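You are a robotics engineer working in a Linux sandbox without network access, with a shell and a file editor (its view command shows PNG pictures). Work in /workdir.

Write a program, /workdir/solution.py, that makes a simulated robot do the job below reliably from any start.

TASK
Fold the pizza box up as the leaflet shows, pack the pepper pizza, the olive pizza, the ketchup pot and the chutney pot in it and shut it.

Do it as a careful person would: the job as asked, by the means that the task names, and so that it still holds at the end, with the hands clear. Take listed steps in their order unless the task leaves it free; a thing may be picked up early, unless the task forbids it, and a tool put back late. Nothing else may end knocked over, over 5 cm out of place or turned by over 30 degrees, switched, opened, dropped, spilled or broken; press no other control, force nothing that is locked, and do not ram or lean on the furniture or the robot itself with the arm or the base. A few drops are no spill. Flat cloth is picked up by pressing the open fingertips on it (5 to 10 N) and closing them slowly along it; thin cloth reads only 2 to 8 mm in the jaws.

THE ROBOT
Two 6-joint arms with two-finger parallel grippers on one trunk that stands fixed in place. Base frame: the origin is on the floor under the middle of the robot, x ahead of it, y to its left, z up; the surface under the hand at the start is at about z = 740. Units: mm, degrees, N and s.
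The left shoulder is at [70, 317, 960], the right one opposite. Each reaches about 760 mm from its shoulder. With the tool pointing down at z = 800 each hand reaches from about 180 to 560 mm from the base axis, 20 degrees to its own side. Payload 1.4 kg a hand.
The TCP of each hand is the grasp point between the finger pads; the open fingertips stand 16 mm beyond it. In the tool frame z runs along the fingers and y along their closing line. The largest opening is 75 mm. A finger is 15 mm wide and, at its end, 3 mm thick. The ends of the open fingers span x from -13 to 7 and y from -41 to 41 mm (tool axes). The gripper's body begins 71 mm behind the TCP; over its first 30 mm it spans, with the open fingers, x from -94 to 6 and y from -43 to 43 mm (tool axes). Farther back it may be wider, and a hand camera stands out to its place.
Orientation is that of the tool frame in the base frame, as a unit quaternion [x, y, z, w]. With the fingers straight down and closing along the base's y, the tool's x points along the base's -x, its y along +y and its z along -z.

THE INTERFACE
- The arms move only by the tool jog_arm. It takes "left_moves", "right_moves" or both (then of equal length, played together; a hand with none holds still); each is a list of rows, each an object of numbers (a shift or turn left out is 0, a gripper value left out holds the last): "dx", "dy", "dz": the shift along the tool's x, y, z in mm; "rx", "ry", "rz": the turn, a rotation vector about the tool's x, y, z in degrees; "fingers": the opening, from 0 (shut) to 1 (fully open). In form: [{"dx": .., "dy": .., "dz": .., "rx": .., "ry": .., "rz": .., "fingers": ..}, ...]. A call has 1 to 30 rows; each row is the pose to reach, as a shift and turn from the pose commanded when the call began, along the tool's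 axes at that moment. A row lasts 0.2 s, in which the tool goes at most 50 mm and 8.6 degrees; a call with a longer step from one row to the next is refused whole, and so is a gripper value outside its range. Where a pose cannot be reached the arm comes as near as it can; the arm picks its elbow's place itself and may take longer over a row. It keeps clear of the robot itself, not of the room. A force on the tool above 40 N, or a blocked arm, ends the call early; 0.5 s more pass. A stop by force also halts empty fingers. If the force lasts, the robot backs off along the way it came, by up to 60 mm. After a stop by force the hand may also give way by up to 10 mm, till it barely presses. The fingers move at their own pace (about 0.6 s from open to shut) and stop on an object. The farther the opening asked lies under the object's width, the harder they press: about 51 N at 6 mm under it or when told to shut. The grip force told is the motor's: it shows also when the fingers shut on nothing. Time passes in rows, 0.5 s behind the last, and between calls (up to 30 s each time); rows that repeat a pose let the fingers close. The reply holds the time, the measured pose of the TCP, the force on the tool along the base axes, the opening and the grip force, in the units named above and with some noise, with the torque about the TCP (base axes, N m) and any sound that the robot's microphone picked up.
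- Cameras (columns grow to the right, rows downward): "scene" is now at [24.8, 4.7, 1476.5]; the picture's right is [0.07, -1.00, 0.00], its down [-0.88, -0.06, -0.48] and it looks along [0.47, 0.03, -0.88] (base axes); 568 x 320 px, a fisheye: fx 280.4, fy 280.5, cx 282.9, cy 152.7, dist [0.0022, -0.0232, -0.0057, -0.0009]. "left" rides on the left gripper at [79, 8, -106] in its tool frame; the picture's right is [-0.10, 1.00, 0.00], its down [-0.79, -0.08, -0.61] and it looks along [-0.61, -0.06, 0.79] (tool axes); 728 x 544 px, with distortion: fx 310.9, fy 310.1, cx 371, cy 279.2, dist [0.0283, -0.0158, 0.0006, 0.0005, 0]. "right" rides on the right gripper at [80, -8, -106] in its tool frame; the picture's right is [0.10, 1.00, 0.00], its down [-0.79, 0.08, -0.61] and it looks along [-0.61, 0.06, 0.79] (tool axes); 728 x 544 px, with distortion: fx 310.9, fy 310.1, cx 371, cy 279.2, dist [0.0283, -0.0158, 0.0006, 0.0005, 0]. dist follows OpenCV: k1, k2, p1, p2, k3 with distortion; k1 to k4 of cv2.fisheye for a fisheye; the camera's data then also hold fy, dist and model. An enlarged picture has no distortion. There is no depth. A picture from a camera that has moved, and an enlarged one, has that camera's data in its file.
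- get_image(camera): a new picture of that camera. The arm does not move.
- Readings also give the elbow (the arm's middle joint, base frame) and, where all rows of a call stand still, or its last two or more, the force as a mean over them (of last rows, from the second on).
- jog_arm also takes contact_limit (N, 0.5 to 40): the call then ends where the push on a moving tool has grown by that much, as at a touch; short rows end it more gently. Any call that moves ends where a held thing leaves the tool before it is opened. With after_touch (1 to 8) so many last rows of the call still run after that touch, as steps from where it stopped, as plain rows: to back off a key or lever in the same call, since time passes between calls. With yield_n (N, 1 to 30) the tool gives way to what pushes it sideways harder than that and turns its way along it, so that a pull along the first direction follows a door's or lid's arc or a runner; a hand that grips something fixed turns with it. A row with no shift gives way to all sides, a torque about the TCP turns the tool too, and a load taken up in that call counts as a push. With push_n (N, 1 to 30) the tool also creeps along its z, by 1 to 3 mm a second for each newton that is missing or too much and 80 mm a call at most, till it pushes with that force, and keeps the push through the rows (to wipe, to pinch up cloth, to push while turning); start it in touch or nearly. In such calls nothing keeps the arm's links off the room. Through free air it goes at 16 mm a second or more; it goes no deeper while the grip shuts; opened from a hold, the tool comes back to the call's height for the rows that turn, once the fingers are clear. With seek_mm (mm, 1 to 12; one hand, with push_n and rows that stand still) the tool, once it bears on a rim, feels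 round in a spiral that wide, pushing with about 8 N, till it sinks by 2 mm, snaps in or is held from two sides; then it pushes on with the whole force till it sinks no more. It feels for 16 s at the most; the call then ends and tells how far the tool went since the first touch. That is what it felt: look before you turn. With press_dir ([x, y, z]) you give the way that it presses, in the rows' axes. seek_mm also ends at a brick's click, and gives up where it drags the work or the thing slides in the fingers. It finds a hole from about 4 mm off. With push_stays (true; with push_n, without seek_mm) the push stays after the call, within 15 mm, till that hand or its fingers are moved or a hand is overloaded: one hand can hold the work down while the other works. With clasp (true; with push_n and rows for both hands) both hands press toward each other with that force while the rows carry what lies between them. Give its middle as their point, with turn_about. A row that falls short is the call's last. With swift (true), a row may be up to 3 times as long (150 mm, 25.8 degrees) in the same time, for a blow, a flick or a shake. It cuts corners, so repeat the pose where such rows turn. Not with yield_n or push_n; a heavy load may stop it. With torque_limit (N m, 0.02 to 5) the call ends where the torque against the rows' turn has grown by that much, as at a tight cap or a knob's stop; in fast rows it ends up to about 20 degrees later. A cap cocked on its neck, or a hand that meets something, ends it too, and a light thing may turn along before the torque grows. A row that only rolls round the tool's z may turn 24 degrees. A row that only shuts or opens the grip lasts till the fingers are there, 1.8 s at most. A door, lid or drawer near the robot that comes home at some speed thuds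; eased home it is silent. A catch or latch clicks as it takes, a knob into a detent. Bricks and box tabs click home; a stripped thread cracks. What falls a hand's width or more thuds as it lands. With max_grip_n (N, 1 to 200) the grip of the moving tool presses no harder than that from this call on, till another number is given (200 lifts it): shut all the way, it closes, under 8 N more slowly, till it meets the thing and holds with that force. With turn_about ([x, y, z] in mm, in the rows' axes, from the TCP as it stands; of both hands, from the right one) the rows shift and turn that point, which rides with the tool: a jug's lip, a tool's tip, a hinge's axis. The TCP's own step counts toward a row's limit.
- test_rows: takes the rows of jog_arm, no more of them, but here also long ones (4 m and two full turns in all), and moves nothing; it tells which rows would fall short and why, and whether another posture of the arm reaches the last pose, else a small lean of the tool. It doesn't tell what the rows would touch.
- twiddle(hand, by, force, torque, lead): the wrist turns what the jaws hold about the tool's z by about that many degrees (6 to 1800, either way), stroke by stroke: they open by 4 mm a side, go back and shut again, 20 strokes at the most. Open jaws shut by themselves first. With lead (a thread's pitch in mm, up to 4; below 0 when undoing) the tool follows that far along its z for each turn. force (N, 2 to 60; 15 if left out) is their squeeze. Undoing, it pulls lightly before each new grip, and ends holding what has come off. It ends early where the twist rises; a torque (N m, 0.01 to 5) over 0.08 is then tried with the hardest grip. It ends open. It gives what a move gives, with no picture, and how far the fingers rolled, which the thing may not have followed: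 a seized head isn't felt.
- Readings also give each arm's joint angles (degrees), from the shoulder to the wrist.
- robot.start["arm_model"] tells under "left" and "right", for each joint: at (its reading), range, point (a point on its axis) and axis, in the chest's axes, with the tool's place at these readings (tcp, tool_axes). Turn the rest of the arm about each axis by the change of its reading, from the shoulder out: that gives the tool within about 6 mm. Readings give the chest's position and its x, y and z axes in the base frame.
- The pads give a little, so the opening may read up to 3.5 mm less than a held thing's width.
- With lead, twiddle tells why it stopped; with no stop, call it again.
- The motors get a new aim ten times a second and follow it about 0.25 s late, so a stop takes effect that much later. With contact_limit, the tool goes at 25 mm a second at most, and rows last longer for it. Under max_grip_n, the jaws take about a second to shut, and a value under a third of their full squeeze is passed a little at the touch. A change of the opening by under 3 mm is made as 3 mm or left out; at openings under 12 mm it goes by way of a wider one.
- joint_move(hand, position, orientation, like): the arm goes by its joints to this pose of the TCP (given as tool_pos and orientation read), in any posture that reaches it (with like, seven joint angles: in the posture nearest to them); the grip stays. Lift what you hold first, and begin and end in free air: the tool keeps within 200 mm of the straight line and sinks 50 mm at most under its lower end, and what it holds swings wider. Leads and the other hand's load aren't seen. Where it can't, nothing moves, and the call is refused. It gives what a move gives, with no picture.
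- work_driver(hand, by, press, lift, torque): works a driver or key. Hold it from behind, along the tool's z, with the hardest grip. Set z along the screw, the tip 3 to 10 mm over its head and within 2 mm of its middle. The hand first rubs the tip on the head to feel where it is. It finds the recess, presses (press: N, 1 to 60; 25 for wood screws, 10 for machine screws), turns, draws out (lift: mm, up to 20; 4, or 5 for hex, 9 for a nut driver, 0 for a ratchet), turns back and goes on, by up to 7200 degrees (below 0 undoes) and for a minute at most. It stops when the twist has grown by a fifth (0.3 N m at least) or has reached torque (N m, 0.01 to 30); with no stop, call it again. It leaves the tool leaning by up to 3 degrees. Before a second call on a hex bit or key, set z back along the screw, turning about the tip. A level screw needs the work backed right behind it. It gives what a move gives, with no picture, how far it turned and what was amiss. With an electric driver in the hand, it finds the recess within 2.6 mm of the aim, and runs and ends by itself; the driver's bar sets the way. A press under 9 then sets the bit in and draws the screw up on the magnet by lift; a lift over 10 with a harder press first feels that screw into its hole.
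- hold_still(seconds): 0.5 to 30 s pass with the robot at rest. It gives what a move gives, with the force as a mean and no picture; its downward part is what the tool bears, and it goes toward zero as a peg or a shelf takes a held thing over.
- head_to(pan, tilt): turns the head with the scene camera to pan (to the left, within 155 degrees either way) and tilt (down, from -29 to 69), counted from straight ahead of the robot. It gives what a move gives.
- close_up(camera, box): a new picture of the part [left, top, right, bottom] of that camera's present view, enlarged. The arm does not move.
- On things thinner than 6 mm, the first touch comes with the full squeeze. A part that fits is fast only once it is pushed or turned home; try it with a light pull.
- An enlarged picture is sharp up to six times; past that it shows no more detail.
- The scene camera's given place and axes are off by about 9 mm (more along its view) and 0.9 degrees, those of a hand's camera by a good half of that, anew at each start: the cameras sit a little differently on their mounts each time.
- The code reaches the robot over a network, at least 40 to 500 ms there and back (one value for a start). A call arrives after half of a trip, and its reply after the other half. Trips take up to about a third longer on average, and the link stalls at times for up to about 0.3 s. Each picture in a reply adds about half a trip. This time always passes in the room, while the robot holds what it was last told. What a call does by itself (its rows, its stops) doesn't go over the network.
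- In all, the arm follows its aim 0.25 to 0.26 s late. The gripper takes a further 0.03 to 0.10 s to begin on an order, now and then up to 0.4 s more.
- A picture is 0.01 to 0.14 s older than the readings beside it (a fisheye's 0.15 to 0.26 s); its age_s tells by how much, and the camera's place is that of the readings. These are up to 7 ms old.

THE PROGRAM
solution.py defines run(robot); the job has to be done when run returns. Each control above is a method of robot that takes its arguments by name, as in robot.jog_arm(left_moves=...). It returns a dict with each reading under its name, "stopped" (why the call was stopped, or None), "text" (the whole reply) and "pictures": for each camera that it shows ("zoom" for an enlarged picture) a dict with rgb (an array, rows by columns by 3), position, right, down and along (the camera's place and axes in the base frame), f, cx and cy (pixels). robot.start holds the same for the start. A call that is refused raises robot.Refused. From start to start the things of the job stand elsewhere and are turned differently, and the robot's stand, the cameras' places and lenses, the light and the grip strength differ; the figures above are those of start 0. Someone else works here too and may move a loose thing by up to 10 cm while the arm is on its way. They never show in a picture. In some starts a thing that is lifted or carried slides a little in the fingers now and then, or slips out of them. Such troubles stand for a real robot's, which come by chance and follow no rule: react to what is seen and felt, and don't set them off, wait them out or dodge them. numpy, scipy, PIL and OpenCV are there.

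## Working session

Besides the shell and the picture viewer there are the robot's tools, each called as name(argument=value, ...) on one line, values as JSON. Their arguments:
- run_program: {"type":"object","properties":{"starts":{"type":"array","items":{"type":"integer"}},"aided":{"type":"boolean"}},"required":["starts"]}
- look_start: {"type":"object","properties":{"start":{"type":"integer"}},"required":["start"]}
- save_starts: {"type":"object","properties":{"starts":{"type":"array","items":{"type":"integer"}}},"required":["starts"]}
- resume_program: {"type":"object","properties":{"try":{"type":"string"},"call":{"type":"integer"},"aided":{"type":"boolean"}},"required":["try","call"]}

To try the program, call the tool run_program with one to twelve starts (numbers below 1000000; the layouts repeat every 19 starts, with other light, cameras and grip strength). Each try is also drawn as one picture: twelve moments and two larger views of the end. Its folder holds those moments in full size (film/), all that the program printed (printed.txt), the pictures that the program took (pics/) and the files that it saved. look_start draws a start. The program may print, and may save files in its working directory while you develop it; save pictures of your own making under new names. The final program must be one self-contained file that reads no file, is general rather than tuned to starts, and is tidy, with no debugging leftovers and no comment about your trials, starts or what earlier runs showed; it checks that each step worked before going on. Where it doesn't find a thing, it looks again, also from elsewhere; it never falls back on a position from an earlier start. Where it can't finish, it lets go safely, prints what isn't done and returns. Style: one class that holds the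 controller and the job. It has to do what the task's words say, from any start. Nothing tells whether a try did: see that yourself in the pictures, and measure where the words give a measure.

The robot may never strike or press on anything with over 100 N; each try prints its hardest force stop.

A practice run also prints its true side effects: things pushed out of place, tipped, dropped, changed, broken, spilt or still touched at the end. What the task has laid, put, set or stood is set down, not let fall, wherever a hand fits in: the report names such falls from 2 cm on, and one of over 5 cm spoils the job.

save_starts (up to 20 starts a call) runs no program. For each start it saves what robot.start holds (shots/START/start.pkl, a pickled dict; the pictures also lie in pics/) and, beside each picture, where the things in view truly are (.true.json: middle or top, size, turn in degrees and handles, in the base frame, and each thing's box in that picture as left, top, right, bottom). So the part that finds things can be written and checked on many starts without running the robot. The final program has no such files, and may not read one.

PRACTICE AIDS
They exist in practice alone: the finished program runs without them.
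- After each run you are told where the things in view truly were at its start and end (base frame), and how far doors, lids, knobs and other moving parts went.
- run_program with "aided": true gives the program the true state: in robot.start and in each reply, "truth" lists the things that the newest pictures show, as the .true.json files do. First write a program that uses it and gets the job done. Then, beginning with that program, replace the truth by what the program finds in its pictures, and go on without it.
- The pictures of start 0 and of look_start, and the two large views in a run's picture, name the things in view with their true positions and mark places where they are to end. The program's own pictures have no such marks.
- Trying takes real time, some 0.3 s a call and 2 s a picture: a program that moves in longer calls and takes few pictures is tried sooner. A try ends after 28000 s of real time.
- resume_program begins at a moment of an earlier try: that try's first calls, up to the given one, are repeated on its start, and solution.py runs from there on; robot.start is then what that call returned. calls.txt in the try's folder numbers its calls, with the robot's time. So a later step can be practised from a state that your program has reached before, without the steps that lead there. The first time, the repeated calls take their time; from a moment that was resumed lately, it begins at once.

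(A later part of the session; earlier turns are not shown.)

```bash
cd /workdir; cat src/c1_pictures.py src/c2_survey.py src/c4_box.py
```

```text
    # ---------------------------------------------------------------- pictures

    def picture(self, camera, around=None):
        """A picture with the camera's calibrated place. The scene camera's can be enlarged around some points."""
        if around is None:
            raw = self.call('get_image', camera=camera)['pictures'][camera]
        else:
            pixels = self.project(self.placed(self.overview), around)[0]
            size = self.overview['rgb'].shape[1::-1]
            corners = np.clip([pixels.min(0) - 4, pixels.max(0) + 4], [[0, 0], [24, 24]], [np.subtract(size, 24), size])
            raw = self.call('close_up', camera=camera, box=corners.astype(int).ravel().tolist())['pictures']['zoom']
        return self.view_of(camera, raw)

    def view_of(self, camera, raw):
        view = {'camera': camera, 'rgb': raw['rgb'], 'f': vec(raw['f'], raw.get('fy', raw['f'])), 'c': vec(raw['cx'], raw['cy']),
                'given': (vec(*raw['position']), vec(raw['right'], raw['down'], raw['along']).T)}
        if camera in HANDS:
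            lens = vec([raw['f'], 0, raw['cx']], [0, raw['fy'], raw['cy']], [0, 0, 1])
            position, axes = self.read_pose(camera)
            view.update(rgb=cv2.undistort(raw['rgb'], lens, np.array(raw['dist'])), q=self.solve(camera, position, axes),
                        given=((view['given'][0] - position) @ axes, axes.T @ view['given'][1]))
        elif 'dist' in raw:
            view['fisheye'] = np.r_[raw['dist'][::-1], 1]
        return self.placed(view)

    def placed(self, view):
        position, axes = self.camera_pose(view, self.offsets[view['camera']], self.mounts[view['camera']])
        return dict(view, position=position, axes=axes)

    def camera_pose(self, view, offsets, mount):
        position, axes = view['given'][0] + mount[:3], turn(mount[3:]) @ view['given'][1]
        if view['camera'] == 'scene':
            return position, axes
        tcp, tool, _ = self.chain(view['camera'], view['q'] + offsets)
        return tcp + tool @ position, tool @ axes

    @staticmethod
    def project(view, points, slack=None):
        """Pixels and depths of points; the slack shifts and turns the camera."""
        position, axes = view['position'], view['axes']
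        if slack is not None:
            position, axes = position + slack[..., None, :3], turn(slack[..., 3:]) @ axes
        local = (points - position) @ axes
        depth = np.maximum(local[..., 2], 10)
        if 'fisheye' not in view:
            return local[..., :2] / depth[..., None] * view['f'] + view['c'], depth
        aside = np.hypot(local[..., 0], local[..., 1]) + 1e-9
        angle = np.arctan2(aside, local[..., 2])
        radius = angle * np.polyval(view['fisheye'], angle ** 2)
        return local[..., :2] * (radius / aside)[..., None] * view['f'] + view['c'], depth

    @staticmethod
    def sample(image, pixels, order=1, outside=0.0):
        return map_coordinates(image, [pixels[..., 1], pixels[..., 0]], order=order, cval=outside)

    @staticmethod
    def grid(middle, reach, scale, height=0.0):
        """Points on a level square over the table; columns run along x, rows along y."""
        steps = scale * np.arange(-int(reach / scale), int(reach / scale) + 1)
        x, y = np.meshgrid(middle[0] + steps, middle[1] + steps)
        return np.stack([x, y, np.full(x.shape, TABLE + height)], -1)

    def from_above(self, view, image, points):
        """An image of a view at the points of a grid."""
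        pixels = np.clip(self.project(view, points)[0], -9, 9999).astype(np.float32)
        return cv2.remap(image.astype(np.float32), pixels, None, cv2.INTER_LINEAR)

    @staticmethod
    def tints(view):
        """Blue against red, red against green, and the brightness, all as logarithms."""
        colour = np.log(cv2.GaussianBlur(view['rgb'].astype(np.float32), (0, 0), 0.8) + 6)
        return colour @ np.float32([[-1, 1, 1 / 3], [0, -1, 1 / 3], [1, 0, 1 / 3]])

    def colours(self, view):
        """Paleness (0 for the table's wood, 1 for card), and redness and brightness against the card's."""
        card, wood = self.palette[view['camera']]
        tints = self.tints(view) - card
        return 1 - tints[..., 0] / (wood - card)[0], tints[..., 1], tints[..., 2]

    def match(self, view, image, pattern, height, middle, reach, scale, turns):
        """The pose (x, y, turn) near a middle at which a level pattern fits an image best, and how well it does.
        The pattern is drawn at a millimetre a pixel."""
        for _ in range(2):
            half = int(np.hypot(*pattern.shape[:2]) / 2 / scale)
            points = self.grid(middle, (int(reach / scale) + half + 0.5) * scale, scale, height)
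            above, soft = self.from_above(view, image, points), cv2.GaussianBlur(pattern, (0, 0), 0.4 * scale)
            fits = []
            for angle in turns:
                warp = scale * about(2, -angle)[:2, :2]
                warp = np.c_[warp, (vec(*pattern.shape[1::-1]) - 1) / 2 - warp @ [half, half]]
                kernel = cv2.warpAffine(soft, warp, (2 * half + 1,) * 2, flags=cv2.INTER_LINEAR | cv2.WARP_INVERSE_MAP)
                _, score, _, (column, row) = cv2.minMaxLoc(cv2.matchTemplate(above, kernel, cv2.TM_CCORR))
                fits.append((score * scale ** 2 / abs(pattern).sum(), *points[row + half, column + half, :2], angle))
            score, *middle, angle = max(fits)
            turns = angle + np.linspace(-0.6, 0.6, 9) * (turns[1] - turns[0]) if len(turns) > 1 else turns
            reach, scale = 2 * scale, scale / 3
        return vec(*middle, angle), score

    # ---------------------------------------------------------------- finding things

    @staticmethod
    def edge_pattern(outlines, band):
        """Plus along the inside of some outlines, minus along the outside."""
        half = (abs(np.vstack(outlines)).max(0) + 3 * band).astype(int)
        shape = np.zeros(2 * half[::-1] + 1, np.float32)
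        for outline in outlines:
            cv2.fillPoly(shape, [np.int32(np.round(outline + half))], 1)
        return shape - cv2.GaussianBlur(shape, (0, 0), band)

    @staticmethod
    def thing_pattern(name):
        """A pizza's rim of sauce round its cheese, or a pot's coloured ring round its white label."""
        if name.endswith('pot'):
            radius = np.hypot(*np.meshgrid(np.arange(-26, 27), np.arange(-26, 27)))
            ring, label = (radius > 19) & (radius < 23), (radius > 11) & (radius < 17.5)
            return np.float32(np.dstack([ring / ring.sum(), label / label.sum()]))
        x, y = np.meshgrid(abs(np.arange(-66, 67)), abs(np.arange(-36, 37)))
        out = box_distance(np.dstack([x, y]), -vec(45, 14), vec(45, 14)) - 8
        bands = [(out > low) & (out < high) for low, high in ((-2.5, 1.5), (-9, -4), (3.5, 7), (-99, -6))]
        sauce, cheese, beyond, top = (band / band.sum() for band in bands)
        return np.float32(np.dstack([sauce - 0.75 * cheese - 0.25 * beyond, top]))

    def find_thing(self, view, name, middle, reach):
        """The pose of a pizza or a pot near a place, or None."""
        pale, red, bright = self.colours(view)
        pale, pattern = np.clip(pale, 0, 1), self.thing_pattern(name)
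        if name.endswith('pot'):
            ring = np.clip((red - 0.35) / 0.4 if 'ketchup' in name else -red / 0.3, -1, 1)
            image = np.dstack([ring, (2 * pale - 1) * (abs(red) < 0.3)])
            return self.match(view, image, pattern, 33, middle, reach, 2.1, [0])
        toppings = red < -0.08 if 'pepper' in name else (bright < cv2.blur(bright, (25, 25)) - 0.3) & (red < 0.25) & (pale > 0.4)
        top = 1.5 * np.minimum(cv2.blur(np.float32(toppings), (15, 15)) / 0.12, 1) - 2 * cv2.erode(pale, np.ones((7, 7)))
        return self.match(view, np.dstack([4 * np.clip(red, 0, 1), top]), pattern, 19, middle, reach, 2.1, np.arange(0, 180, 6.0))

    def card_image(self, view):
        """Plus a half where a view shows what is white or grey, minus a half on wood, and nothing where it is hidden."""
        pale = self.colours(view)[0]
        return (np.clip(pale, 0, 1) - 0.5) * (pale < 1.8) * ~self.hidden(view)

    def find_blank(self):
        """Finds the flat blank, and by it the tilt of the head's camera."""
        view = self.overview = self.picture('scene')
        if 'scene' not in self.palette:
            tints = self.from_above(view, self.tints(view), self.grid((600, 0), 380, 6)).reshape(-1, 3)
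            tints = np.array_split(tints[np.argsort(tints[:, 0])], 10)
            self.palette['scene'] = np.median(tints[8], 0), np.median(tints[2], 0)
        self.find_table(view)
        pattern = self.edge_pattern([np.array(panel[3]) - [0, 85] for panel in PANELS.values()], 14)
        pose, _ = self.match(view, self.card_image(view), pattern, CARD, (350, -100), 550, 9, np.arange(0, 360, 5.0))
        self.box = self.absolute(vec(0, -85, 0), pose)
        self.learn_palette(view)
        fit = self.measure_camera(self.picture('scene', self.in_room(self.rim[1] * 1.06)), vec(9, 9, 14, 1, 1, 1))
        if fit is None:
            raise Trouble('the flat blank is not to be seen')
        return fit

    def find_table(self, view):
        points = self.grid((500, 0), 1200, 6)
        pale, _, bright = self.colours(view)
        wooden = self.from_above(view, (abs(pale + 0.15) < 0.6) & (bright > -0.85), points) > 0.5
        wooden = cv2.morphologyEx(np.uint8(wooden), cv2.MORPH_OPEN, np.ones((3, 3)))
        points, bins = points[wooden > 0] + self.random.uniform(-3, 3, (wooden.sum(), 3)), np.arange(-2000, 2000, 6)

        def profile(yaw, axis):
            return np.histogram(points @ about(2, yaw)[:, axis], len(bins), (-2003, 1999))[0]

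        yaw = max(np.arange(-180, 0, 0.5), key=lambda yaw: ((profile(yaw, 1)[3:] - profile(yaw, 1)[:-3]) ** 2.0).sum())
        low, high = np.transpose([bins[counts > 0.25 * counts.max()][[0, -1]] for counts in (profile(yaw, 0), profile(yaw, 1))])
        self.table = np.r_[about(2, yaw)[:2, :2] @ (low + high) / 2, yaw], (high - low) / 2

    def find_tray(self, view, middle, reach):
        pale, _, bright = self.colours(view)
        grey = np.clip(pale, 0, 1) * np.clip((-0.2 - bright) / 0.2, 0, 1) * (pale < 2)
        image = (grey - 0.5) * ~self.hidden(view, list(self.things))
        pattern = self.edge_pattern([vec(75, 150) * [[1, 1], [-1, 1], [-1, -1], [1, -1]]], 8)
        return self.match(view, image, pattern, 10, middle, reach, min(9, 2 + reach / 30), np.arange(0, 180, 6.0))

    def survey(self):
        """Finds the table, the tray, the leaflet and the clutter round the flat blank."""
        view, self.things, self.obstacles = self.placed(self.overview), {}, {}
        self.find_table(view)
        self.things['tray'], score = self.find_tray(view, (550, 150), 550)
        self.scores = [score]
        image = self.card_image(view)
        image *= box_distance(self.in_box(self.on_table(view, self.pixels(view), 0))[..., :2], vec(-153, -204), vec(153, 373)) > 0
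        foot = self.edge_pattern([vec([-210, 0], [210, 0], [210, 170], [-210, 170])], 10)
        foot[len(foot) // 2 + 45:] = 0
        foot[len(foot) // 2 + 20:-30, 45:-45] += 0.03
        pose, score = self.match(view, image, foot, 0, (550, -100), 550, 9, self.table[0][2] + np.arange(-35, 36, 5.0))
        origin = self.box_frame(self.absolute(vec(0, 92, 0), pose))[0]
        self.obstacles['leaflet'] = origin, pose[2], vec(-215, -96.5, 0), vec(215, 96.5, 265), 36
        self.scores.append(score)
        points = self.grid((500, 0), 900, 6, 20)
        blue, (card, wood) = self.from_above(view, self.tints(view)[..., 0], points), self.palette['scene']
        gaudy = ((blue > card[0] + 0.45) | (blue < wood[0] - 0.35)) & (self.table_room(points) > 0) & (self.things_distance(points) > 20) & (points[..., 0] > 230)
        count, labels = cv2.connectedComponents(cv2.morphologyEx(np.uint8(gaudy), cv2.MORPH_OPEN, np.ones((7, 7))))
        for number in range(1, count):
            middle, size, yaw = cv2.minAreaRect(np.float32(points[labels == number][:, :2]))
            self.obstacles[number] = vec(*middle, TABLE), yaw, -vec(*size, 0) / 2, vec(*size, 120) / 2, 0

    def learn_palette(self, *views):
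        """Takes a camera's colours of card and wood from both sides of the flat blank's outline."""
        _, places, outward = self.rim
        points = places + vec(-14, 14)[:, None, None] * outward
        points = self.in_room(points[:, (self.card_distance(points[1], self.angles) > 11) & (self.table_room(self.in_room(points[1])) > 15)])
        colours = []
        for view in views:
            tints = self.tints(view)
            tints[self.hidden(view) | (tints[..., 2] < np.percentile(tints[..., 2], 90) - 0.9)] = np.nan
            pixels = self.project(view, points)[0]
            colours.append(np.dstack([self.sample(tints[..., i], pixels, 0, np.nan) for i in range(3)]))
        self.palette[view['camera']] = np.nanmedian(np.concatenate(colours, 1), 1)

    @staticmethod
    def pixels(view, every=1):
        rows, columns = view['rgb'].shape[:2]
        return np.dstack(np.meshgrid(np.arange(0, columns, every), np.arange(0, rows, every))) + (every - 1) / 2

    @staticmethod
    def rays(view, pixels):
        flat = (pixels - view['c']) / view['f']
        if 'fisheye' in view:
            angles, radius = np.linspace(0, 1.4, 100), np.linalg.norm(flat, axis=-1, keepdims=True) + 1e-9
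            flat = flat / radius * np.tan(np.interp(radius, angles * np.polyval(view['fisheye'], angles ** 2), angles))
        return unit(np.concatenate([flat, np.ones_like(flat[..., :1])], -1)) @ view['axes'].T

    def on_table(self, view, pixels, height):
        """Where the rays through some pixels are at this height over the table."""
        rays = self.rays(view, pixels)
        return view['position'] + rays * max(view['position'][2] - TABLE - height, 0) / np.maximum(-rays[..., 2:], 0.02)

    def hidden(self, view, skip=()):
        """The pixels that show an arm, the platform, the leaflet or one of the things."""
        pixels = self.pixels(view, 4)
        rays, hidden = self.rays(view, pixels), np.zeros(pixels.shape[:2], bool)
        for height in (4, 16, 28, 57, 85, 115, 145, 205, 260):
            points = self.on_table(view, pixels, height)
            hidden |= (self.room_distance(points) < 10) | (height < 40 and self.things_distance(points, skip) < 8)
        for hand in HANDS:
            if hand != view['camera']:
                for middle, radius in zip(*self.arm_balls(hand, self.joints(hand), self.opening[hand])):
                    toward = middle - view['position']
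                    hidden |= rays @ toward > np.sqrt(max(toward @ toward - (radius + 12) ** 2, 0))
        return cv2.resize(np.uint8(hidden), view['rgb'].shape[1::-1], interpolation=cv2.INTER_NEAREST) > 0

    # ---------------------------------------------------------------- seeing how far the box is folded

    def box_maps(self, view):
        """What speaks for card at each pixel of a view; and its blue, its paleness and which pixels count."""
        pale, _, bright = self.colours(view)
        dark = cv2.morphologyEx(np.uint8(bright < -1.1), cv2.MORPH_OPEN, np.ones((7, 7)))
        seen = ~self.hidden(view) & (cv2.dilate(dark, np.ones((9, 9))) == 0)
        floor = self.table_room(self.on_table(view, self.pixels(view), 0)) < 8
        card = np.float32((np.clip(pale, 0.15, 0.75) - 0.45) / 0.6 * (seen & ~floor))
        blue = cv2.GaussianBlur(np.log(view['rgb'][..., 2] + np.float32(20)), (0, 0), 1.0)
        return cv2.resize(card, None, fx=0.5, fy=0.5, interpolation=cv2.INTER_AREA), np.float32(np.dstack([blue, np.clip(pale / 0.3 - 0.8, 0, 1), seen]))

    def placed_panels(self, view, states):
        """The panels' axes and shifts in the room, and the camera's place in their frames, for some states of the box:
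        four numbers of its pose, two of a tilt that stands for the error of a hand's camera, and the creases' angles."""
        origin, frame = self.box_frame(states[:, :4])
        pivot, tilt = view['position'] + 140 * view['axes'][:, 2], turn(states[:, 4:6] @ np.eye(2, 3))
        origin, frame = pivot + apply(tilt, origin - pivot), tilt @ frame
        axes, shifts = (np.stack(part, 1) for part in zip(*self.panel_frames(dict(zip(self.angles, states[:, 6:].T))).values()))
        axes, shifts = frame[:, None] @ axes, origin[:, None] + apply(frame[:, None], shifts)
        return axes, shifts, ((view['position'] - shifts)[..., None, :] @ axes)[..., 0, :]

    def edge_evidence(self, view, image, borders, states, width):
        """For each state of the box and each point of its borders: the point on the face that the camera sees, its pixel,
        the way across the edge there, how much it counts, how sure an edge lies within about a width, and how far off."""
        panel, places, outward, crease = borders
        axes, shifts, eyes = self.placed_panels(view, states)
        faces = places + CARD / 2 * Z * np.sign(eyes[:, panel, 2:] - CARD / 2)
        points, inner, ahead = (shifts[:, panel] + apply(axes[:, panel], faces + step) for step in (0, -outward, np.cross(Z, outward)))
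        pixels, depth = self.project(view, points)
        along = self.project(view, ahead)[0] - pixels
        across = unit(along)[..., ::-1] * [1, -1]
        facing = ((pixels - self.project(view, inner)[0]) * across).sum(-1) * depth / view['f'][0]
        across *= np.sign(facing)[..., None]
        folded = np.where(crease > 0, 0.5 * np.clip((abs(states[:, 5 + crease]) - 8) / 20, 0, 1), 1)
        weight = folded * np.minimum(np.linalg.norm(along, axis=-1), 1.6) * np.clip(6 * abs(facing), 0.3, 1) * (depth > 40)
        for number, outline in enumerate(self.outlines):
            local, eye = (points - shifts[:, number, None]) @ axes[:, number] - CARD / 2 * Z, eyes[:, number, None]
            crossing = local[..., :2] + (eye - local)[..., :2] * local[..., 2:] / (local[..., 2:] - eye[..., 2:] + 1e-6)
            weight *= ~((local[..., 2] * np.sign(eye[..., 2]) < -2) & ((crossing > outline.min(0)) & (crossing < outline.max(0))).all(-1))

        offsets = np.linspace(-1, 1, 17) * max(2.2 * width, 8)
        line = np.float32(np.clip(pixels[..., None, :] + offsets[:, None] * across[..., None, :], -9, 9999)).reshape(len(states), -1, 2)
        blue, pale, seen = np.moveaxis(cv2.remap(image, line, None, cv2.INTER_LINEAR).reshape(*weight.shape, -1, 3), -1, 0)
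        step = np.log1p(np.maximum(abs(blue[..., :-2] - blue[..., 2:]) - 0.012, 0) / 0.03) / 2.5
        polarity = np.where((blue[..., :-2] < blue[..., 2:]) & (crease == 0)[:, None], 0.3, 1)
        support = step ** 2 * polarity * pale[..., :-2] * seen[..., :-2] * seen[..., 2:] * np.exp(-(offsets[1:-1] / width) ** 2 / 2)
        total = support.sum(-1) + 1e-6
        return points, across, weight * seen[..., 8], total / (total + 0.25), support @ offsets[1:-1] / total

    def card_agreement(self, view, card, states):
        """How well the box's outline in each state covers what looks like card."""
        axes, shifts, eyes = self.placed_panels(view, states)
        covered = np.zeros((len(states),) + card.shape, np.uint8)
        for number, outline in enumerate(self.outlines):
            face = shifts[:, number] + CARD * axes[:, number, :, 2] * (eyes[:, number, 2:] > CARD / 2)
            pixels = self.project(view, face[:, None] + outline @ axes[:, number, :, :2].transpose(0, 2, 1))[0]
            for mask, polygon in zip(covered, np.int32(np.clip(4 * pixels - 2, -3e4, 3e4))):
                cv2.fillPoly(mask, [polygon], 1, shift=3)
        return np.array([cv2.sumElems(cv2.bitwise_and(card, card, mask=mask))[0] for mask in covered])

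    def fit_box(self, view, doubts, doubt=8.0):
        """The pose and the angles of the box that agree best with a view. The doubts tell by how much the angles
        of some creases may have changed, the doubt how far the box may have moved."""
        card, image = self.box_maps(view)
        near = view['camera'] in HANDS
        expected = np.r_[self.box[:3], 0, 0, 0, list(self.angles.values())]
        spread = np.r_[doubt, doubt, doubt / 2.5, (3, 1.2, 1.2) if near else (0.5, 0.1, 0.1), [max(doubts[name], 0.1) for name in self.angles]]
        free = np.flatnonzero(spread > 0.4)
        states = expected + spread * self.random.normal(size=(48, len(spread))) * np.r_[[0.5] * 3, [0] * 3, np.where(spread[6:] > 3, 1.1, 0)]
        states[0] = expected
        borders = [column[::2] for column in self.borders]
        borders = [column[self.edge_evidence(view, image, borders, states[:24], 2)[2].any(0)] for column in borders]

        for width, keep in ((12, 48), (9, 48), (6, 48), (4, 14), (3, 14), (2.5, 5), (2, 5), (2, 1)):
            points, across, weight, sure, offset = self.edge_evidence(view, image, borders, states, width)
            scores = (weight * (sure - 0.2)).sum(1) - np.log1p(((states - expected) / spread) ** 2).sum(1)
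            if keep < len(states):
                scores += self.card_agreement(view, card, states) / 25
            if keep == 1:
                break
            best = np.argsort(-scores)[:keep]
            states, across, weight, offset = states[best], across[best], (weight * sure)[best] / (2 + width) ** 2, offset[best]
            probes = states[:, None] + np.vstack([0 * spread, 0.1 * np.eye(len(spread))[free]])
            axes, shifts, _ = self.placed_panels(view, probes.reshape(-1, len(spread)))
            pixels = self.project(view, shifts[:, borders[0]] + apply(axes[:, borders[0]], borders[1]))[0].reshape(keep, len(free) + 1, -1, 2)
            slopes = ((pixels[:, 1:] - pixels[:, :1]) * across[:, None]).sum(-1) / 0.1
            stiffness = 1 / (spread ** 2 + (states - expected) ** 2)[:, free]
            normal = slopes * weight[:, None] @ slopes.transpose(0, 2, 1) + np.eye(len(free)) * (stiffness + 0.003)[:, None]
            pull = apply(slopes, weight * offset) + stiffness * (expected - states)[:, free]
            states[:, free] += np.linalg.solve(normal, pull[..., None])[..., 0]
            states[:, 6:] = np.clip(states[:, 6:], -60, 135)
        best = scores.argmax()
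        return states[best, :4], dict(zip(self.angles, states[best, 6:])), (weight * sure)[best].sum() / (weight[best].sum() + 1) * 100
```

```bash
cd /workdir; cat src/c3_calibrate.py src/j_job.py src/x_dev.py
```

```text
    # ---------------------------------------------------------------- calibration on the flat blank

    def fit_flat(self, view, spread):
        """Fits a camera's shift and turn to the outline of the flat blank. Gives them, their weights and the
        number of outline points that agree."""
        _, places, outward = self.rim
        origin, frame = self.box_frame()
        points, normals = origin + (places + CARD / 2 * Z) @ frame.T, outward @ frame.T
        rgb = view['rgb'].astype(np.float32)
        blue = cv2.GaussianBlur(rgb[..., 2], (0, 0), 0.7)
        dark = cv2.morphologyEx((rgb.max(2) < 0.45 * np.percentile(blue, 85)).astype(np.uint8), cv2.MORPH_OPEN, np.ones((9, 9)))
        hidden = cv2.dilate(dark, np.ones((9, 9)))
        size = vec(*blue.shape[::-1])

        def outline(slack, every=1):
            pixels, depth = self.project(view, points[::every], slack)
            along = unit(self.project(view, points[::every] + np.cross(Z, normals[::every]), slack)[0] - pixels + 1e-9)
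            across = np.stack([-along[..., 1], along[..., 0]], -1)
            return pixels, along, across, (depth > 30) & ((pixels > 5) & (pixels < size - 5)).all(-1)

        def refine(slack):
            for reach in (20, 14, 9, 6, 4, 3):
                pixels, along, across, seen = outline(slack)
                steps = np.arange(-reach - 1, reach + 1.1, 0.5)
                line = pixels[:, None] + across[:, None] * steps[:, None]
                profile = np.mean([self.sample(blue, line + shift * along[:, None]) for shift in (-2, 0, 2)], 0)
                drop = (profile[:, :-4] - profile[:, 4:]) * (self.sample(hidden, line[:, 2:-2], 0, 1) == 0)
                steps = steps[2:-2]
                best = np.argmax(np.minimum(drop, 60) * np.exp(-(steps / reach) ** 2 / 2) + 0.05 * drop, 1)
                peak = drop[np.arange(len(best)), best]
                seen &= peak > 15
                weight = np.maximum(drop - peak[:, None] / 2, 0) * (abs(steps - steps[best][:, None]) < 2.1)
                target = (pixels * across).sum(1) + weight @ steps / (weight.sum(1) + 1e-9)
                for _ in range(5):
                    trials = slack + np.vstack([np.zeros(6), 0.01 * np.eye(6)])
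                    errors = (self.project(view, points[seen], trials)[0] * across[seen]).sum(-1) - target[seen]
                    slopes = (errors[1:] - errors[0]) / 0.01
                    trust = 1 / (1 + (errors[0] / max(reach / 5, 0.7)) ** 2) ** 2
                    prior = np.diag(1.5 * reach / spread ** 2)
                    weights = slopes * trust @ slopes.T
                    slack = slack - np.linalg.solve(weights + prior, slopes * trust @ errors[0] + prior @ slack)
            return slack, weights, int((abs(errors[0]) < 1).sum())

        guesses = self.random.normal(size=(2500, 6)) * spread * self.random.uniform(0.3, 1.2, (2500, 1))
        pixels, _, across, seen = outline(guesses, 4)
        soft = cv2.GaussianBlur(blue, (0, 0), 4)
        drop = self.sample(soft, pixels - 7 * across) - self.sample(soft, pixels + 7 * across)
        score = (np.clip(drop, -15, 45) * seen * (self.sample(hidden, pixels, 0, 1) == 0)).sum(1)
        return max((refine(guess) for guess in guesses[np.argsort(-score)[:4]]), key=lambda fit: fit[2])

    def fingertip_pixels(self, views):
        """Where the tips of the open fingers show: they stay dark in all pictures of that hand."""
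        grey = np.max([view['rgb'].mean(2) for view in views], 0).astype(np.float32)
        tcp, tool, _ = self.chain(views[-1]['camera'], views[-1]['q'] + self.offsets[views[-1]['camera']])
        found = []
        for pixel in self.project(views[-1], tcp + vec([7, -39, TIP], [7, 39, TIP]) @ tool.T)[0]:
            left, top = pixel.astype(int) - 36
            window = cv2.resize(grey[top:top + 86, left:left + 72], None, fx=4, fy=4, interpolation=cv2.INTER_CUBIC)
            dark = window < (np.percentile(window[-60:], 15) + np.percentile(window, 70)) / 2
            labels = cv2.connectedComponents(cv2.morphologyEx(dark.astype(np.uint8), cv2.MORPH_OPEN, np.ones((9, 9))))[1]
            rows, columns = np.nonzero(labels == 1 + np.bincount(labels[-8:].ravel(), minlength=2)[1:].argmax())
            if len(rows) == 0 or rows.min() == 0:
                return None
            found.append([left + (columns[rows < rows.min() + 10].mean() + 0.5) / 4 - 0.5, top + rows.min() / 4 - 0.5])
        return np.array(found)

    def misfits(self, fits, tips, offsets, mount, box):
        """Weighted misfits of a camera's calibration with its pictures of the blank."""
        scene = fits[0][0]['camera'] == 'scene'
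        errors = [offsets / [1.5, 1.5, 2, 3, 3, 3], mount / ([7, 7, 10, 0.7, 0.7, 0.7] if scene else [5, 5, 6, 0.5, 0.5, 0.5])]
        origin, frame = self.box_frame(box)
        for view, position, axes, whiten in fits:
            p, r = self.camera_pose(view, offsets, mount)
            errors.append(whiten @ np.r_[p - origin - frame @ position, turn_vector(r @ (frame @ axes).T)])
        if tips is not None:
            camera = dict(view, position=view['given'][0] + mount[:3], axes=turn(mount[3:]) @ view['given'][1])
            errors.append((self.project(camera, vec([7, -39, TIP], [7, 39, TIP]))[0] - tips).ravel() / 0.7)
        return np.concatenate(errors)

    def adjust(self, fits, tips):
        """Sets the blank's pose, the joint offsets and the cameras' mounts so that they agree with the pictures."""
        def errors(values):
            return np.concatenate([self.misfits(fits[camera], tips.get(camera), part[:6], part[6:], values[:3])
                                   for camera, part in zip(fits, values[3:].reshape(-1, 12))])

        start = np.concatenate([self.box] + [np.r_[self.offsets[camera], self.mounts[camera]] for camera in fits])
        values = least_squares(errors, start, loss='soft_l1', f_scale=2, ftol=1e-4).x
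        self.box = values[:3]
        for camera, part in zip(fits, values[3:].reshape(-1, 12)):
            self.offsets[camera], self.mounts[camera] = part[:6], part[6:]

    def measure_camera(self, view, spread):
        """A camera's pose in the box frame, by the flat blank, or None."""
        slack, weights, agreeing = self.fit_flat(view, spread)
        if agreeing < 90:
            return None
        scatter = 4 * np.linalg.inv(weights + 1e-4 * np.eye(6)) + np.diag(vec(1.2, 1.2, 1.2, 0.25, 0.25, 0.25) ** 2)
        axes = self.box_frame()[1].T @ turn(slack[3:]) @ view['axes']
        return view, self.in_box(view['position'] + slack[:3]), axes, np.linalg.inv(np.linalg.cholesky(scatter))

    def lookouts(self, hand, count):
        """Unlike postures from which the hand's camera sees much of the blank."""
        n = 1500
        places = self.in_room(self.random.uniform([-170, -260, 90], [170, 200, 150], (n, 3)))
        tilts = self.random.uniform(-38, 38, (n, 3)) * [1, 1, 0]
        axes = turn(tilts) @ about(2, self.random.uniform(-180, 180, n)) @ np.diag([-1.0, 1, -1])
        q = self.solve(hand, places, axes)
        keep = (self.joint_margin(hand, q) > 10) & (self.clearance(hand, q, OPEN) > 45)
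        q, places, axes = q[keep], places[keep], axes[keep]
        outline = self.in_room(self.rim[1][::6])
        outline = outline[outline[:, 0] > PLATFORM[1, 0]]
        local = ((outline - places[:, None]) @ axes - [80, 0, -106]) @ about(1, -37.7)
        seen = ((abs(local[..., 1]) < 1.1 * local[..., 2]) & (local[..., 0] < 0.85 * local[..., 2])
                & (local[..., 0] > -0.15 * local[..., 2]) & (local[..., 2] < 420)).sum(1)
        q = q[np.argsort(-seen)[:max(len(q) // 3, count)]]
        chosen = [q[0]]
        while len(chosen) < min(count, len(q)):
            distances = np.linalg.norm((q[:, None] - np.array(chosen)) * [1.5, 1.5, 1.5, 1, 1, 0.6], axis=-1)
            chosen.append(q[distances.min(1).argmax()])
        return sorted(chosen, key=lambda posture: posture[5])

    def calibrate(self):
        """Finds the blank, and from pictures of it the errors of all cameras and of both arms' joints."""
        fits, tips = {'scene': [self.find_blank()]}, {}
        self.adjust(fits, tips)
        self.survey()
        for hand in ('right', 'left'):
            views = []
            for q in self.lookouts(hand, 6):
                self.travel(hand, np.r_[q, OPEN], rest=2)
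                views.append(self.picture(hand))
                fit = self.measure_camera(views[-1], vec(14, 14, 12, 2.6, 2.6, 2.6) * (1, 0.7, 0.5)[min(len(fits.get(hand, ())), 2)])
                if fit:
                    fits.setdefault(hand, []).append(fit)
                    tips[hand] = self.fingertip_pixels(views) if len(views) > 2 else None
                    self.adjust(fits, tips)
            self.park(hand)
            if len(fits.get(hand, ())) < 3:
                raise Trouble(f'the {hand} camera does not make out the blank')
            self.learn_palette(*[self.placed(fit[0]) for fit in fits[hand]])
        self.survey()
        return fits, tips

    # ---------------------------------------------------------------- keeping track

    def set_box(self, pose):
        """Notes a new place of the box, and of what is in it."""
        packed = {name: self.relative(place, self.box) for name, place in self.things.items() if name not in self.loose_things()}
        self.box = pose[:3]
        self.things.update({name: self.absolute(place, self.box) for name, place in packed.items()})

    def expect(self, doubt, **angles):
        """Notes at what angles a stroke should have left some creases, and how unsure that is."""
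        for key, angle in angles.items():
            self.angles[key.replace('_', ' ')], self.doubts[key.replace('_', ' ')] = angle, doubt

    def look(self):
        """Parks the arms and sees where the box stands and how far it is folded."""
        self.park(*HANDS)
        points = self.in_room(self.shape_points(self.angles))
        view = self.picture('scene', np.vstack([points + shift for shift in (vec(45, 45, 0), vec(-45, -45, 0), vec(45, -45, 50))]))
        pose, self.angles, _ = self.fit_box(view, self.doubts)
        self.set_box(pose)
        self.doubts = {name: min(doubt, 3) for name, doubt in self.doubts.items()}
        if self.angles['right wing'] > 80 and self.angles['back wall'] < 30:
            self.look_at_things()

    def glance(self, way):
        """Sees the box from the hand that is about to work on it."""
        pose, angles, _ = self.fit_box(self.picture(way['hand']), self.doubts)
        self.angles.update({name: angles[name] for name, doubt in self.doubts.items() if doubt > 3})
        self.set_box(pose)
        way['frame'] = pose

    def look_at_things(self):
        """Finds the tray, the pizzas and the pots."""
        def around(pose, reach):
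            return self.picture('scene', self.grid(pose, reach, reach, 20).reshape(-1, 3))

        tray = self.things['tray']
        view = around(tray, 220)
        pose, _ = self.find_tray(view, tray, 120)
        self.things['tray'] = np.r_[pose[:2], tray[2] + (pose[2] - tray[2] + 90) % 180 - 90]
        views = [(view, pose, 190), (around(self.box, 150), self.box, 130)]
        for name in PLACES:
            found = [self.find_thing(view, name, middle, reach) for view, middle, reach in views]
            self.things[name] = max(found, key=lambda fit: fit[1])[0]

    # ---------------------------------------------------------------- the job

    def arrange(self, works, holds=None, shapes=()):
        """Chooses hands and postures for a step. Slides the box first where that makes the step easier."""
        for attempt in range(4):
            cost, _, way, hold = self.choose(works, holds, self.box[None], np.zeros(1))
            if any(self.box_room(self.box, shape) < 4 for shape in shapes):
                cost = np.inf
            if cost < 1.5 + attempt or attempt == 3:
                break
            least, place, _, _ = self.choose(works, holds, *self.placements(*shapes))
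            self.note('place', cost, least, place)
            if least >= cost - 0.2 or abs(place - self.box).max() < 1:
                break
            self.slide(place)
            self.look()
        if way is None:
            raise Trouble('no hand can get at it')
        self.note('plan', cost, way, hold)
        return way, hold

    def approach(self, way):
        """Brings a hand over its work and looks from there."""
        place = way['tcp'][0] + way['axes'][0] @ vec(0, way['finger'] * way['opening'] / 2, TIP)
        self.travel(way['hand'], self.stroke(way, place), rest=2)
        self.glance(way)

    def let_go(self):
        """Opens the hands a little and lifts them off their work, setting them more upright on the way."""
        for hand in HANDS:
            if abs(self.aimed_joints(hand) - PARKED).max() > 8:
                self.trim[hand], tip, axes = np.zeros(6), self.fingertip(hand), self.pose(hand)[1]
                righting = 30 * np.cross(axes[:, 2], -Z)
                opening = min(self.reading[hand + '_grip_width'] + 14, OPEN)
                for heights in ((0,), (0, 0, 0), (15, 40, 70)):
                    points = [self.waypoint(hand, tip + height * Z, turn(righting * height / 70) @ axes, opening) for height in heights]
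                    self.play({hand: self.rows_through(hand, points, 20)}, max_grip_n=200)
                    self.anchor(hand)

    def bend(self, name):
        """Overbends a panel, stroke by stroke, till it stays up."""
        most, enough = BENDS[name.split()[-1]]
        way, _ = self.arrange(self.straddle_options(name))
        self.approach(way)
        start, last_strokes = self.box, 2
        for _ in range(8):
            before = self.angles[name]
            last_strokes -= before > enough - 12
            if before >= enough or last_strokes < 0 or np.linalg.norm(self.box - start) > 25:
                break
            self.expect(25, **{name: self.straddle(way, before, most + 4 * (before > enough - 12))})
            if name.endswith('side'):
                self.doubts.update({ear: 10 for ear in self.angles if PANELS[ear][0] == name})
            self.glance(way)
        self.move({way['hand']: [self.stroke(way, self.felt(way) + 45 * Z, axes=way['axes'][2])]}, 20)

    def turn_ear(self, ear):
        spots = [(x, y, 0) for x in (-55, 0, 55) for y in (-55, 0, 60)]
        way, hold = self.arrange(self.ear_options(ear), self.hold_options(spots, self.angles))
        self.approach(hold)
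        self.press(hold)
        self.doubts[ear] = max(self.doubts[ear], 8)
        self.approach(way)
        self.fold_ear(way, ear)
        self.let_up(hold)

    def roll_front(self):
        spots = [(x, y, cost) for x in (-55, 0, 55) for y, cost in ((25, 0), (48, 0.1), (68, 0.9))]
        way, hold = self.arrange(self.front_options(), self.hold_options(spots, self.angles))
        self.approach(hold)
        self.press(hold, 6)
        self.approach(way)
        for push in (14, 18, 11, 16, None):
            if self.angles['front wall'] > 20:
                break
            if push is None:
                raise Trouble('the front wall stays flat')
            self.lift_front(way, push)
            self.expect(15, front_wall=30)
            self.expect(5, wall_top=self.angles['wall top'] + 1, inner_wall=self.angles['inner wall'] + 1)
            self.glance(way)
        self.expect(25, front_wall=self.angles['front wall'], wall_top=self.angles['wall top'], inner_wall=self.angles['inner wall'])
        self.heard = ''
        self.fold_inner_wall(way)
        self.seat_tabs(way)
        self.locked = 'click' in self.heard
        if self.locked:
            self.expect(0, front_wall=90, wall_top=84, inner_wall=96, left_front_ear=90, right_front_ear=90, left_side=90, right_side=90)
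        else:
            self.expect(25, front_wall=50, wall_top=80, inner_wall=30)
        self.let_up(hold)

    def is_packed(self, name):
        x, y, angle = self.relative(self.things[name], self.box) - [*PLACES[name], 0]
        return abs(x) < 8 and abs(y) < 12 and (name.endswith('pot') or abs((angle + 90) % 180 - 90) < 12)

    def pack(self, name):
        """Puts a thing into the box, after bringing the box and the tray within one hand's reach."""
        for attempt in range(3):
            cost, way, goal = self.plan_carry(name)
            if cost < 1.5 + attempt or attempt == 2:
                break
            least, box, tray = self.plan_packing([other for other in PLACES if not self.is_packed(other)])
            self.note('packing', cost, least, box, tray)
            if not np.isfinite(least) or abs(np.r_[box - self.box, tray - self.things['tray']]).max() < 1:
                break
            if abs(box - self.box).max() > 1:
                self.slide(box)
                self.look()
            if abs(tray - self.things['tray']).max() > 1:
                self.home = self.things['tray'] if self.home is None else self.home
                self.draw_tray(tray)
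            self.look()
        if not np.isfinite(cost):
            raise Trouble('no hand can get at it')
        self.note('plan', cost, way)
        self.carry(name, way, goal)

    def tray_is_home(self):
        return self.home is None or (abs(self.things['tray'] - self.home) < [20, 20, 12]).all()

    def raise_back(self):
        shapes = [{**self.angles, 'lid': angle} for angle in (15, 30, 50, 75)]
        way, hold = self.arrange(self.shut_options(), self.wall_options(), shapes)
        self.approach(hold)
        self.hold_wall(hold)
        self.approach(way)
        self.raise_lid(way, hold)
        self.expect(20, back_wall=47, lid=36)

    def shut(self):
        way, post = self.arrange(self.tuck_options(), self.post_options(), [self.angles])
        self.doubts.update({'back wall': 6, 'lid': 6})
        self.approach(way)
        self.shut_lid(way, post)
        self.expect(10, back_wall=88)
        self.expect(30, lid=90, flap=85)

    def get_ready(self):
        for hand in HANDS:
            q = self.aimed_joints(hand)
            self.move({hand: [np.r_[q[0], PARKED[1:5], q[5], OPEN], np.r_[PARKED, OPEN]]}, 45)
        self.call('head_to', pan=-8, tilt=62)
        self.call('hold_still', seconds=0.5)
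        self.calibrate()
        self.look_at_things()

    def steps(self):
        """The steps of the job in their order: what to do, whether it is done, and how to do it."""
        angles = self.angles
        raised = angles['back wall'] > 30

        def bend(name, settled):
            return f'fold the {name}', settled or angles[name] > BENDS[name.split()[-1]][1] - 4 - 12 * (name == 'flap'), self.bend, name

        def ears(end, settled):
            return [(f'turn in the {ear}', settled or angles[ear] > 72, self.turn_ear, ear) for ear in (f'left {end} ear', f'right {end} ear')]

        sides = [bend(f'{side} side', self.locked or angles[f'{side} front ear'] > 30) for side in SIDES]
        return [*sorted(sides, key=lambda step: not step[1] and self.choose(self.straddle_options(step[3]), None, self.box[None], np.zeros(1))[0]),
                *ears('front', self.locked), ('lock the front wall', self.locked, self.roll_front),
                *ears('back', raised), *[bend(name, raised) for name in ('flap', 'left wing', 'right wing')],
                *[(f'pack the {name}', raised or self.is_packed(name), self.pack, name) for name in PLACES],
                ('put the tray back', self.tray_is_home(), self.draw_tray, self.home),
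                ('raise the back wall', raised, self.raise_back),
                ('shut the lid', angles['back wall'] + angles['lid'] > 172, self.shut)]

    def work(self):
        """Takes the first step that isn't done and looks at what came of it, till all are done."""
        tries = {}
        while True:
            left = [step for step in self.steps() if not step[1]]
            self.undone = [step[0] for step in left]
            if not left:
                return
            what, _, step, *arguments = left[0]
            tries[what] = tries.get(what, 0) + 1
            if tries[what] > 6:
                raise Trouble(f'could not {what}')
            try:
                step(*arguments)
                self.park(*HANDS)
            except Trouble as trouble:
                print(f'{what}: {trouble}')
                self.let_go()
            self.look()
            self.checkpoint(what)

import pickle, time, base64, zlib
np.set_printoptions(precision=1, suppress=True, linewidth=220)
SHORT={'lid flap':'flap','left lid wing':'left wing','right lid wing':'right wing'}
KNOWN={'mean force','time_s','tool_pos','orientation','contact_force','wrist_torque','grip_width','gripper_force','joint angles','elbow','chest position','chest axes','head pan, tilt','stopped','text','pictures','truth','arm_model'}
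class Dev(PizzaBoxJob):
    def __init__(s, robot):
        s.T={}; s.calls=0; s.out=open('log.txt','w'); s.rec=[]; s.truth(robot.start); super().__init__(robot)
    def truth(s,r):
        for t in r.get('truth',[]) or []: s.T[t['name']]=t
        s.seen=[t['name'] for t in r.get('truth',[]) or []]; s.when=getattr(s,'when',{}); s.when.update({SHORT.get(n[10:],n[10:]):s.calls for n in s.seen}); s.fresh=[n for n,c in s.when.items() if 0<=s.calls-c<3]
    def call(s,control,**kw):
        r=super().call(control,**kw); s.calls+=1; s.truth(r)
        if r.get('stopped'): s.log('STOPPED',r['stopped'])
        for k in r:
            if 'joints allow' not in k and k not in KNOWN and k.replace('left_','').replace('right_','') not in KNOWN and control not in('get_image','close_up'): s.log('KEY',control,k,str(r[k])[:150])
        return r
    def log(s,*a): print(f'[{s.calls} {s.reading["time_s"]:.0f}s]',*a,file=s.out,flush=True)
    def tang(s): return {SHORT.get(n[10:],n[10:]):t['now'] for n,t in s.T.items() if 'now' in t and n.startswith('pizza box')}
    def tbox(s): b=s.T['pizza box']; return vec(*b['centre'][:2],b['yaw'])
    def state(s): return ' '.join(f"{''.join(w[0] for w in n.split()).upper()}={a:.0f}" for n,a in s.tang().items() if abs(a-s.__dict__.setdefault('shown',{}).get(n,0))>1.5 and not s.shown.__setitem__(n,a))+f" box{s.tbox()}"+(f" tilt{s.T['pizza box']['tilt']}" if s.T['pizza box']['tilt'] else '')
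    def st(s,tag,h,finger=0):
        fr=s.box_frame()[1]; s.log(tag,h[0],'tip',s.in_box(s.fingertip(h,finger)),'F',s.force(h)@fr,'lag',(s.aimed_joints(h)-s.joints(h))[3:],'w',s.reading[h+'_grip_width'],'g',s.reading[h+'_gripper_force'],s.state())
    def snap(s,P=(0,0,20),n=62):
        u=np.clip(s.project(s.placed(s.overview),s.in_room([P]))[0][0],[n,n],[568-n,320-n]); s.call('close_up',camera='scene',box=[int(x) for x in(u[0]-n,u[1]-n,u[0]+n,u[1]+n)]); s.log('snap')
    def keep(s):
        s.rec.append((s.calls,s.tbox(),s.tang(),{h:s.joints(h) for h in HANDS},dict(s.opening))); pickle.dump(s.rec,open('rec.pkl','wb'))
    def save(s,tag):
        d={k:v for k,v in s.__dict__.items() if k not in('robot','out','rim','borders','reading','rec','picture','checkpoint')}; d['reading']={k:v for k,v in s.reading.items() if k not in('pictures','text','truth','arm_model')}
        pickle.dump(d,open(f'state_{tag}.pkl','wb')); s.log('SAVED',tag,'call',s.calls)
    def restore(s,blob):
        d=pickle.loads(zlib.decompress(base64.b64decode(blob))); s.__dict__.update(d); s.adrift={h:True for h in HANDS}
    def route(s,h,goal,opening):
        t=time.process_time()
        try: return super().route(h,goal,opening)
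        finally:
            if time.process_time()-t>1.5: s.log('route cpu',h,round(time.process_time()-t,1),s.clearance(h,np.array([s.aimed_joints(h),goal]),opening),s.aimed_joints(h),goal)
    def trace(s,h,l,e): pass
    def final(s): s.shown={}; return s.state()
    def settle(s,h,goal,*a):
        super().settle(h,goal,*a); e=s.pose(h)[0]-s.chain(h,goal[:6])[0]
        if np.linalg.norm(e)>3: s.log('UNSETTLED',h,e@s.box_frame()[1],'q',s.joints(h),'lack',goal[:6]-s.joints(h),'trim',s.trim[h],'F',s.force(h))
    def show(s,*a): s.st(*a)
```

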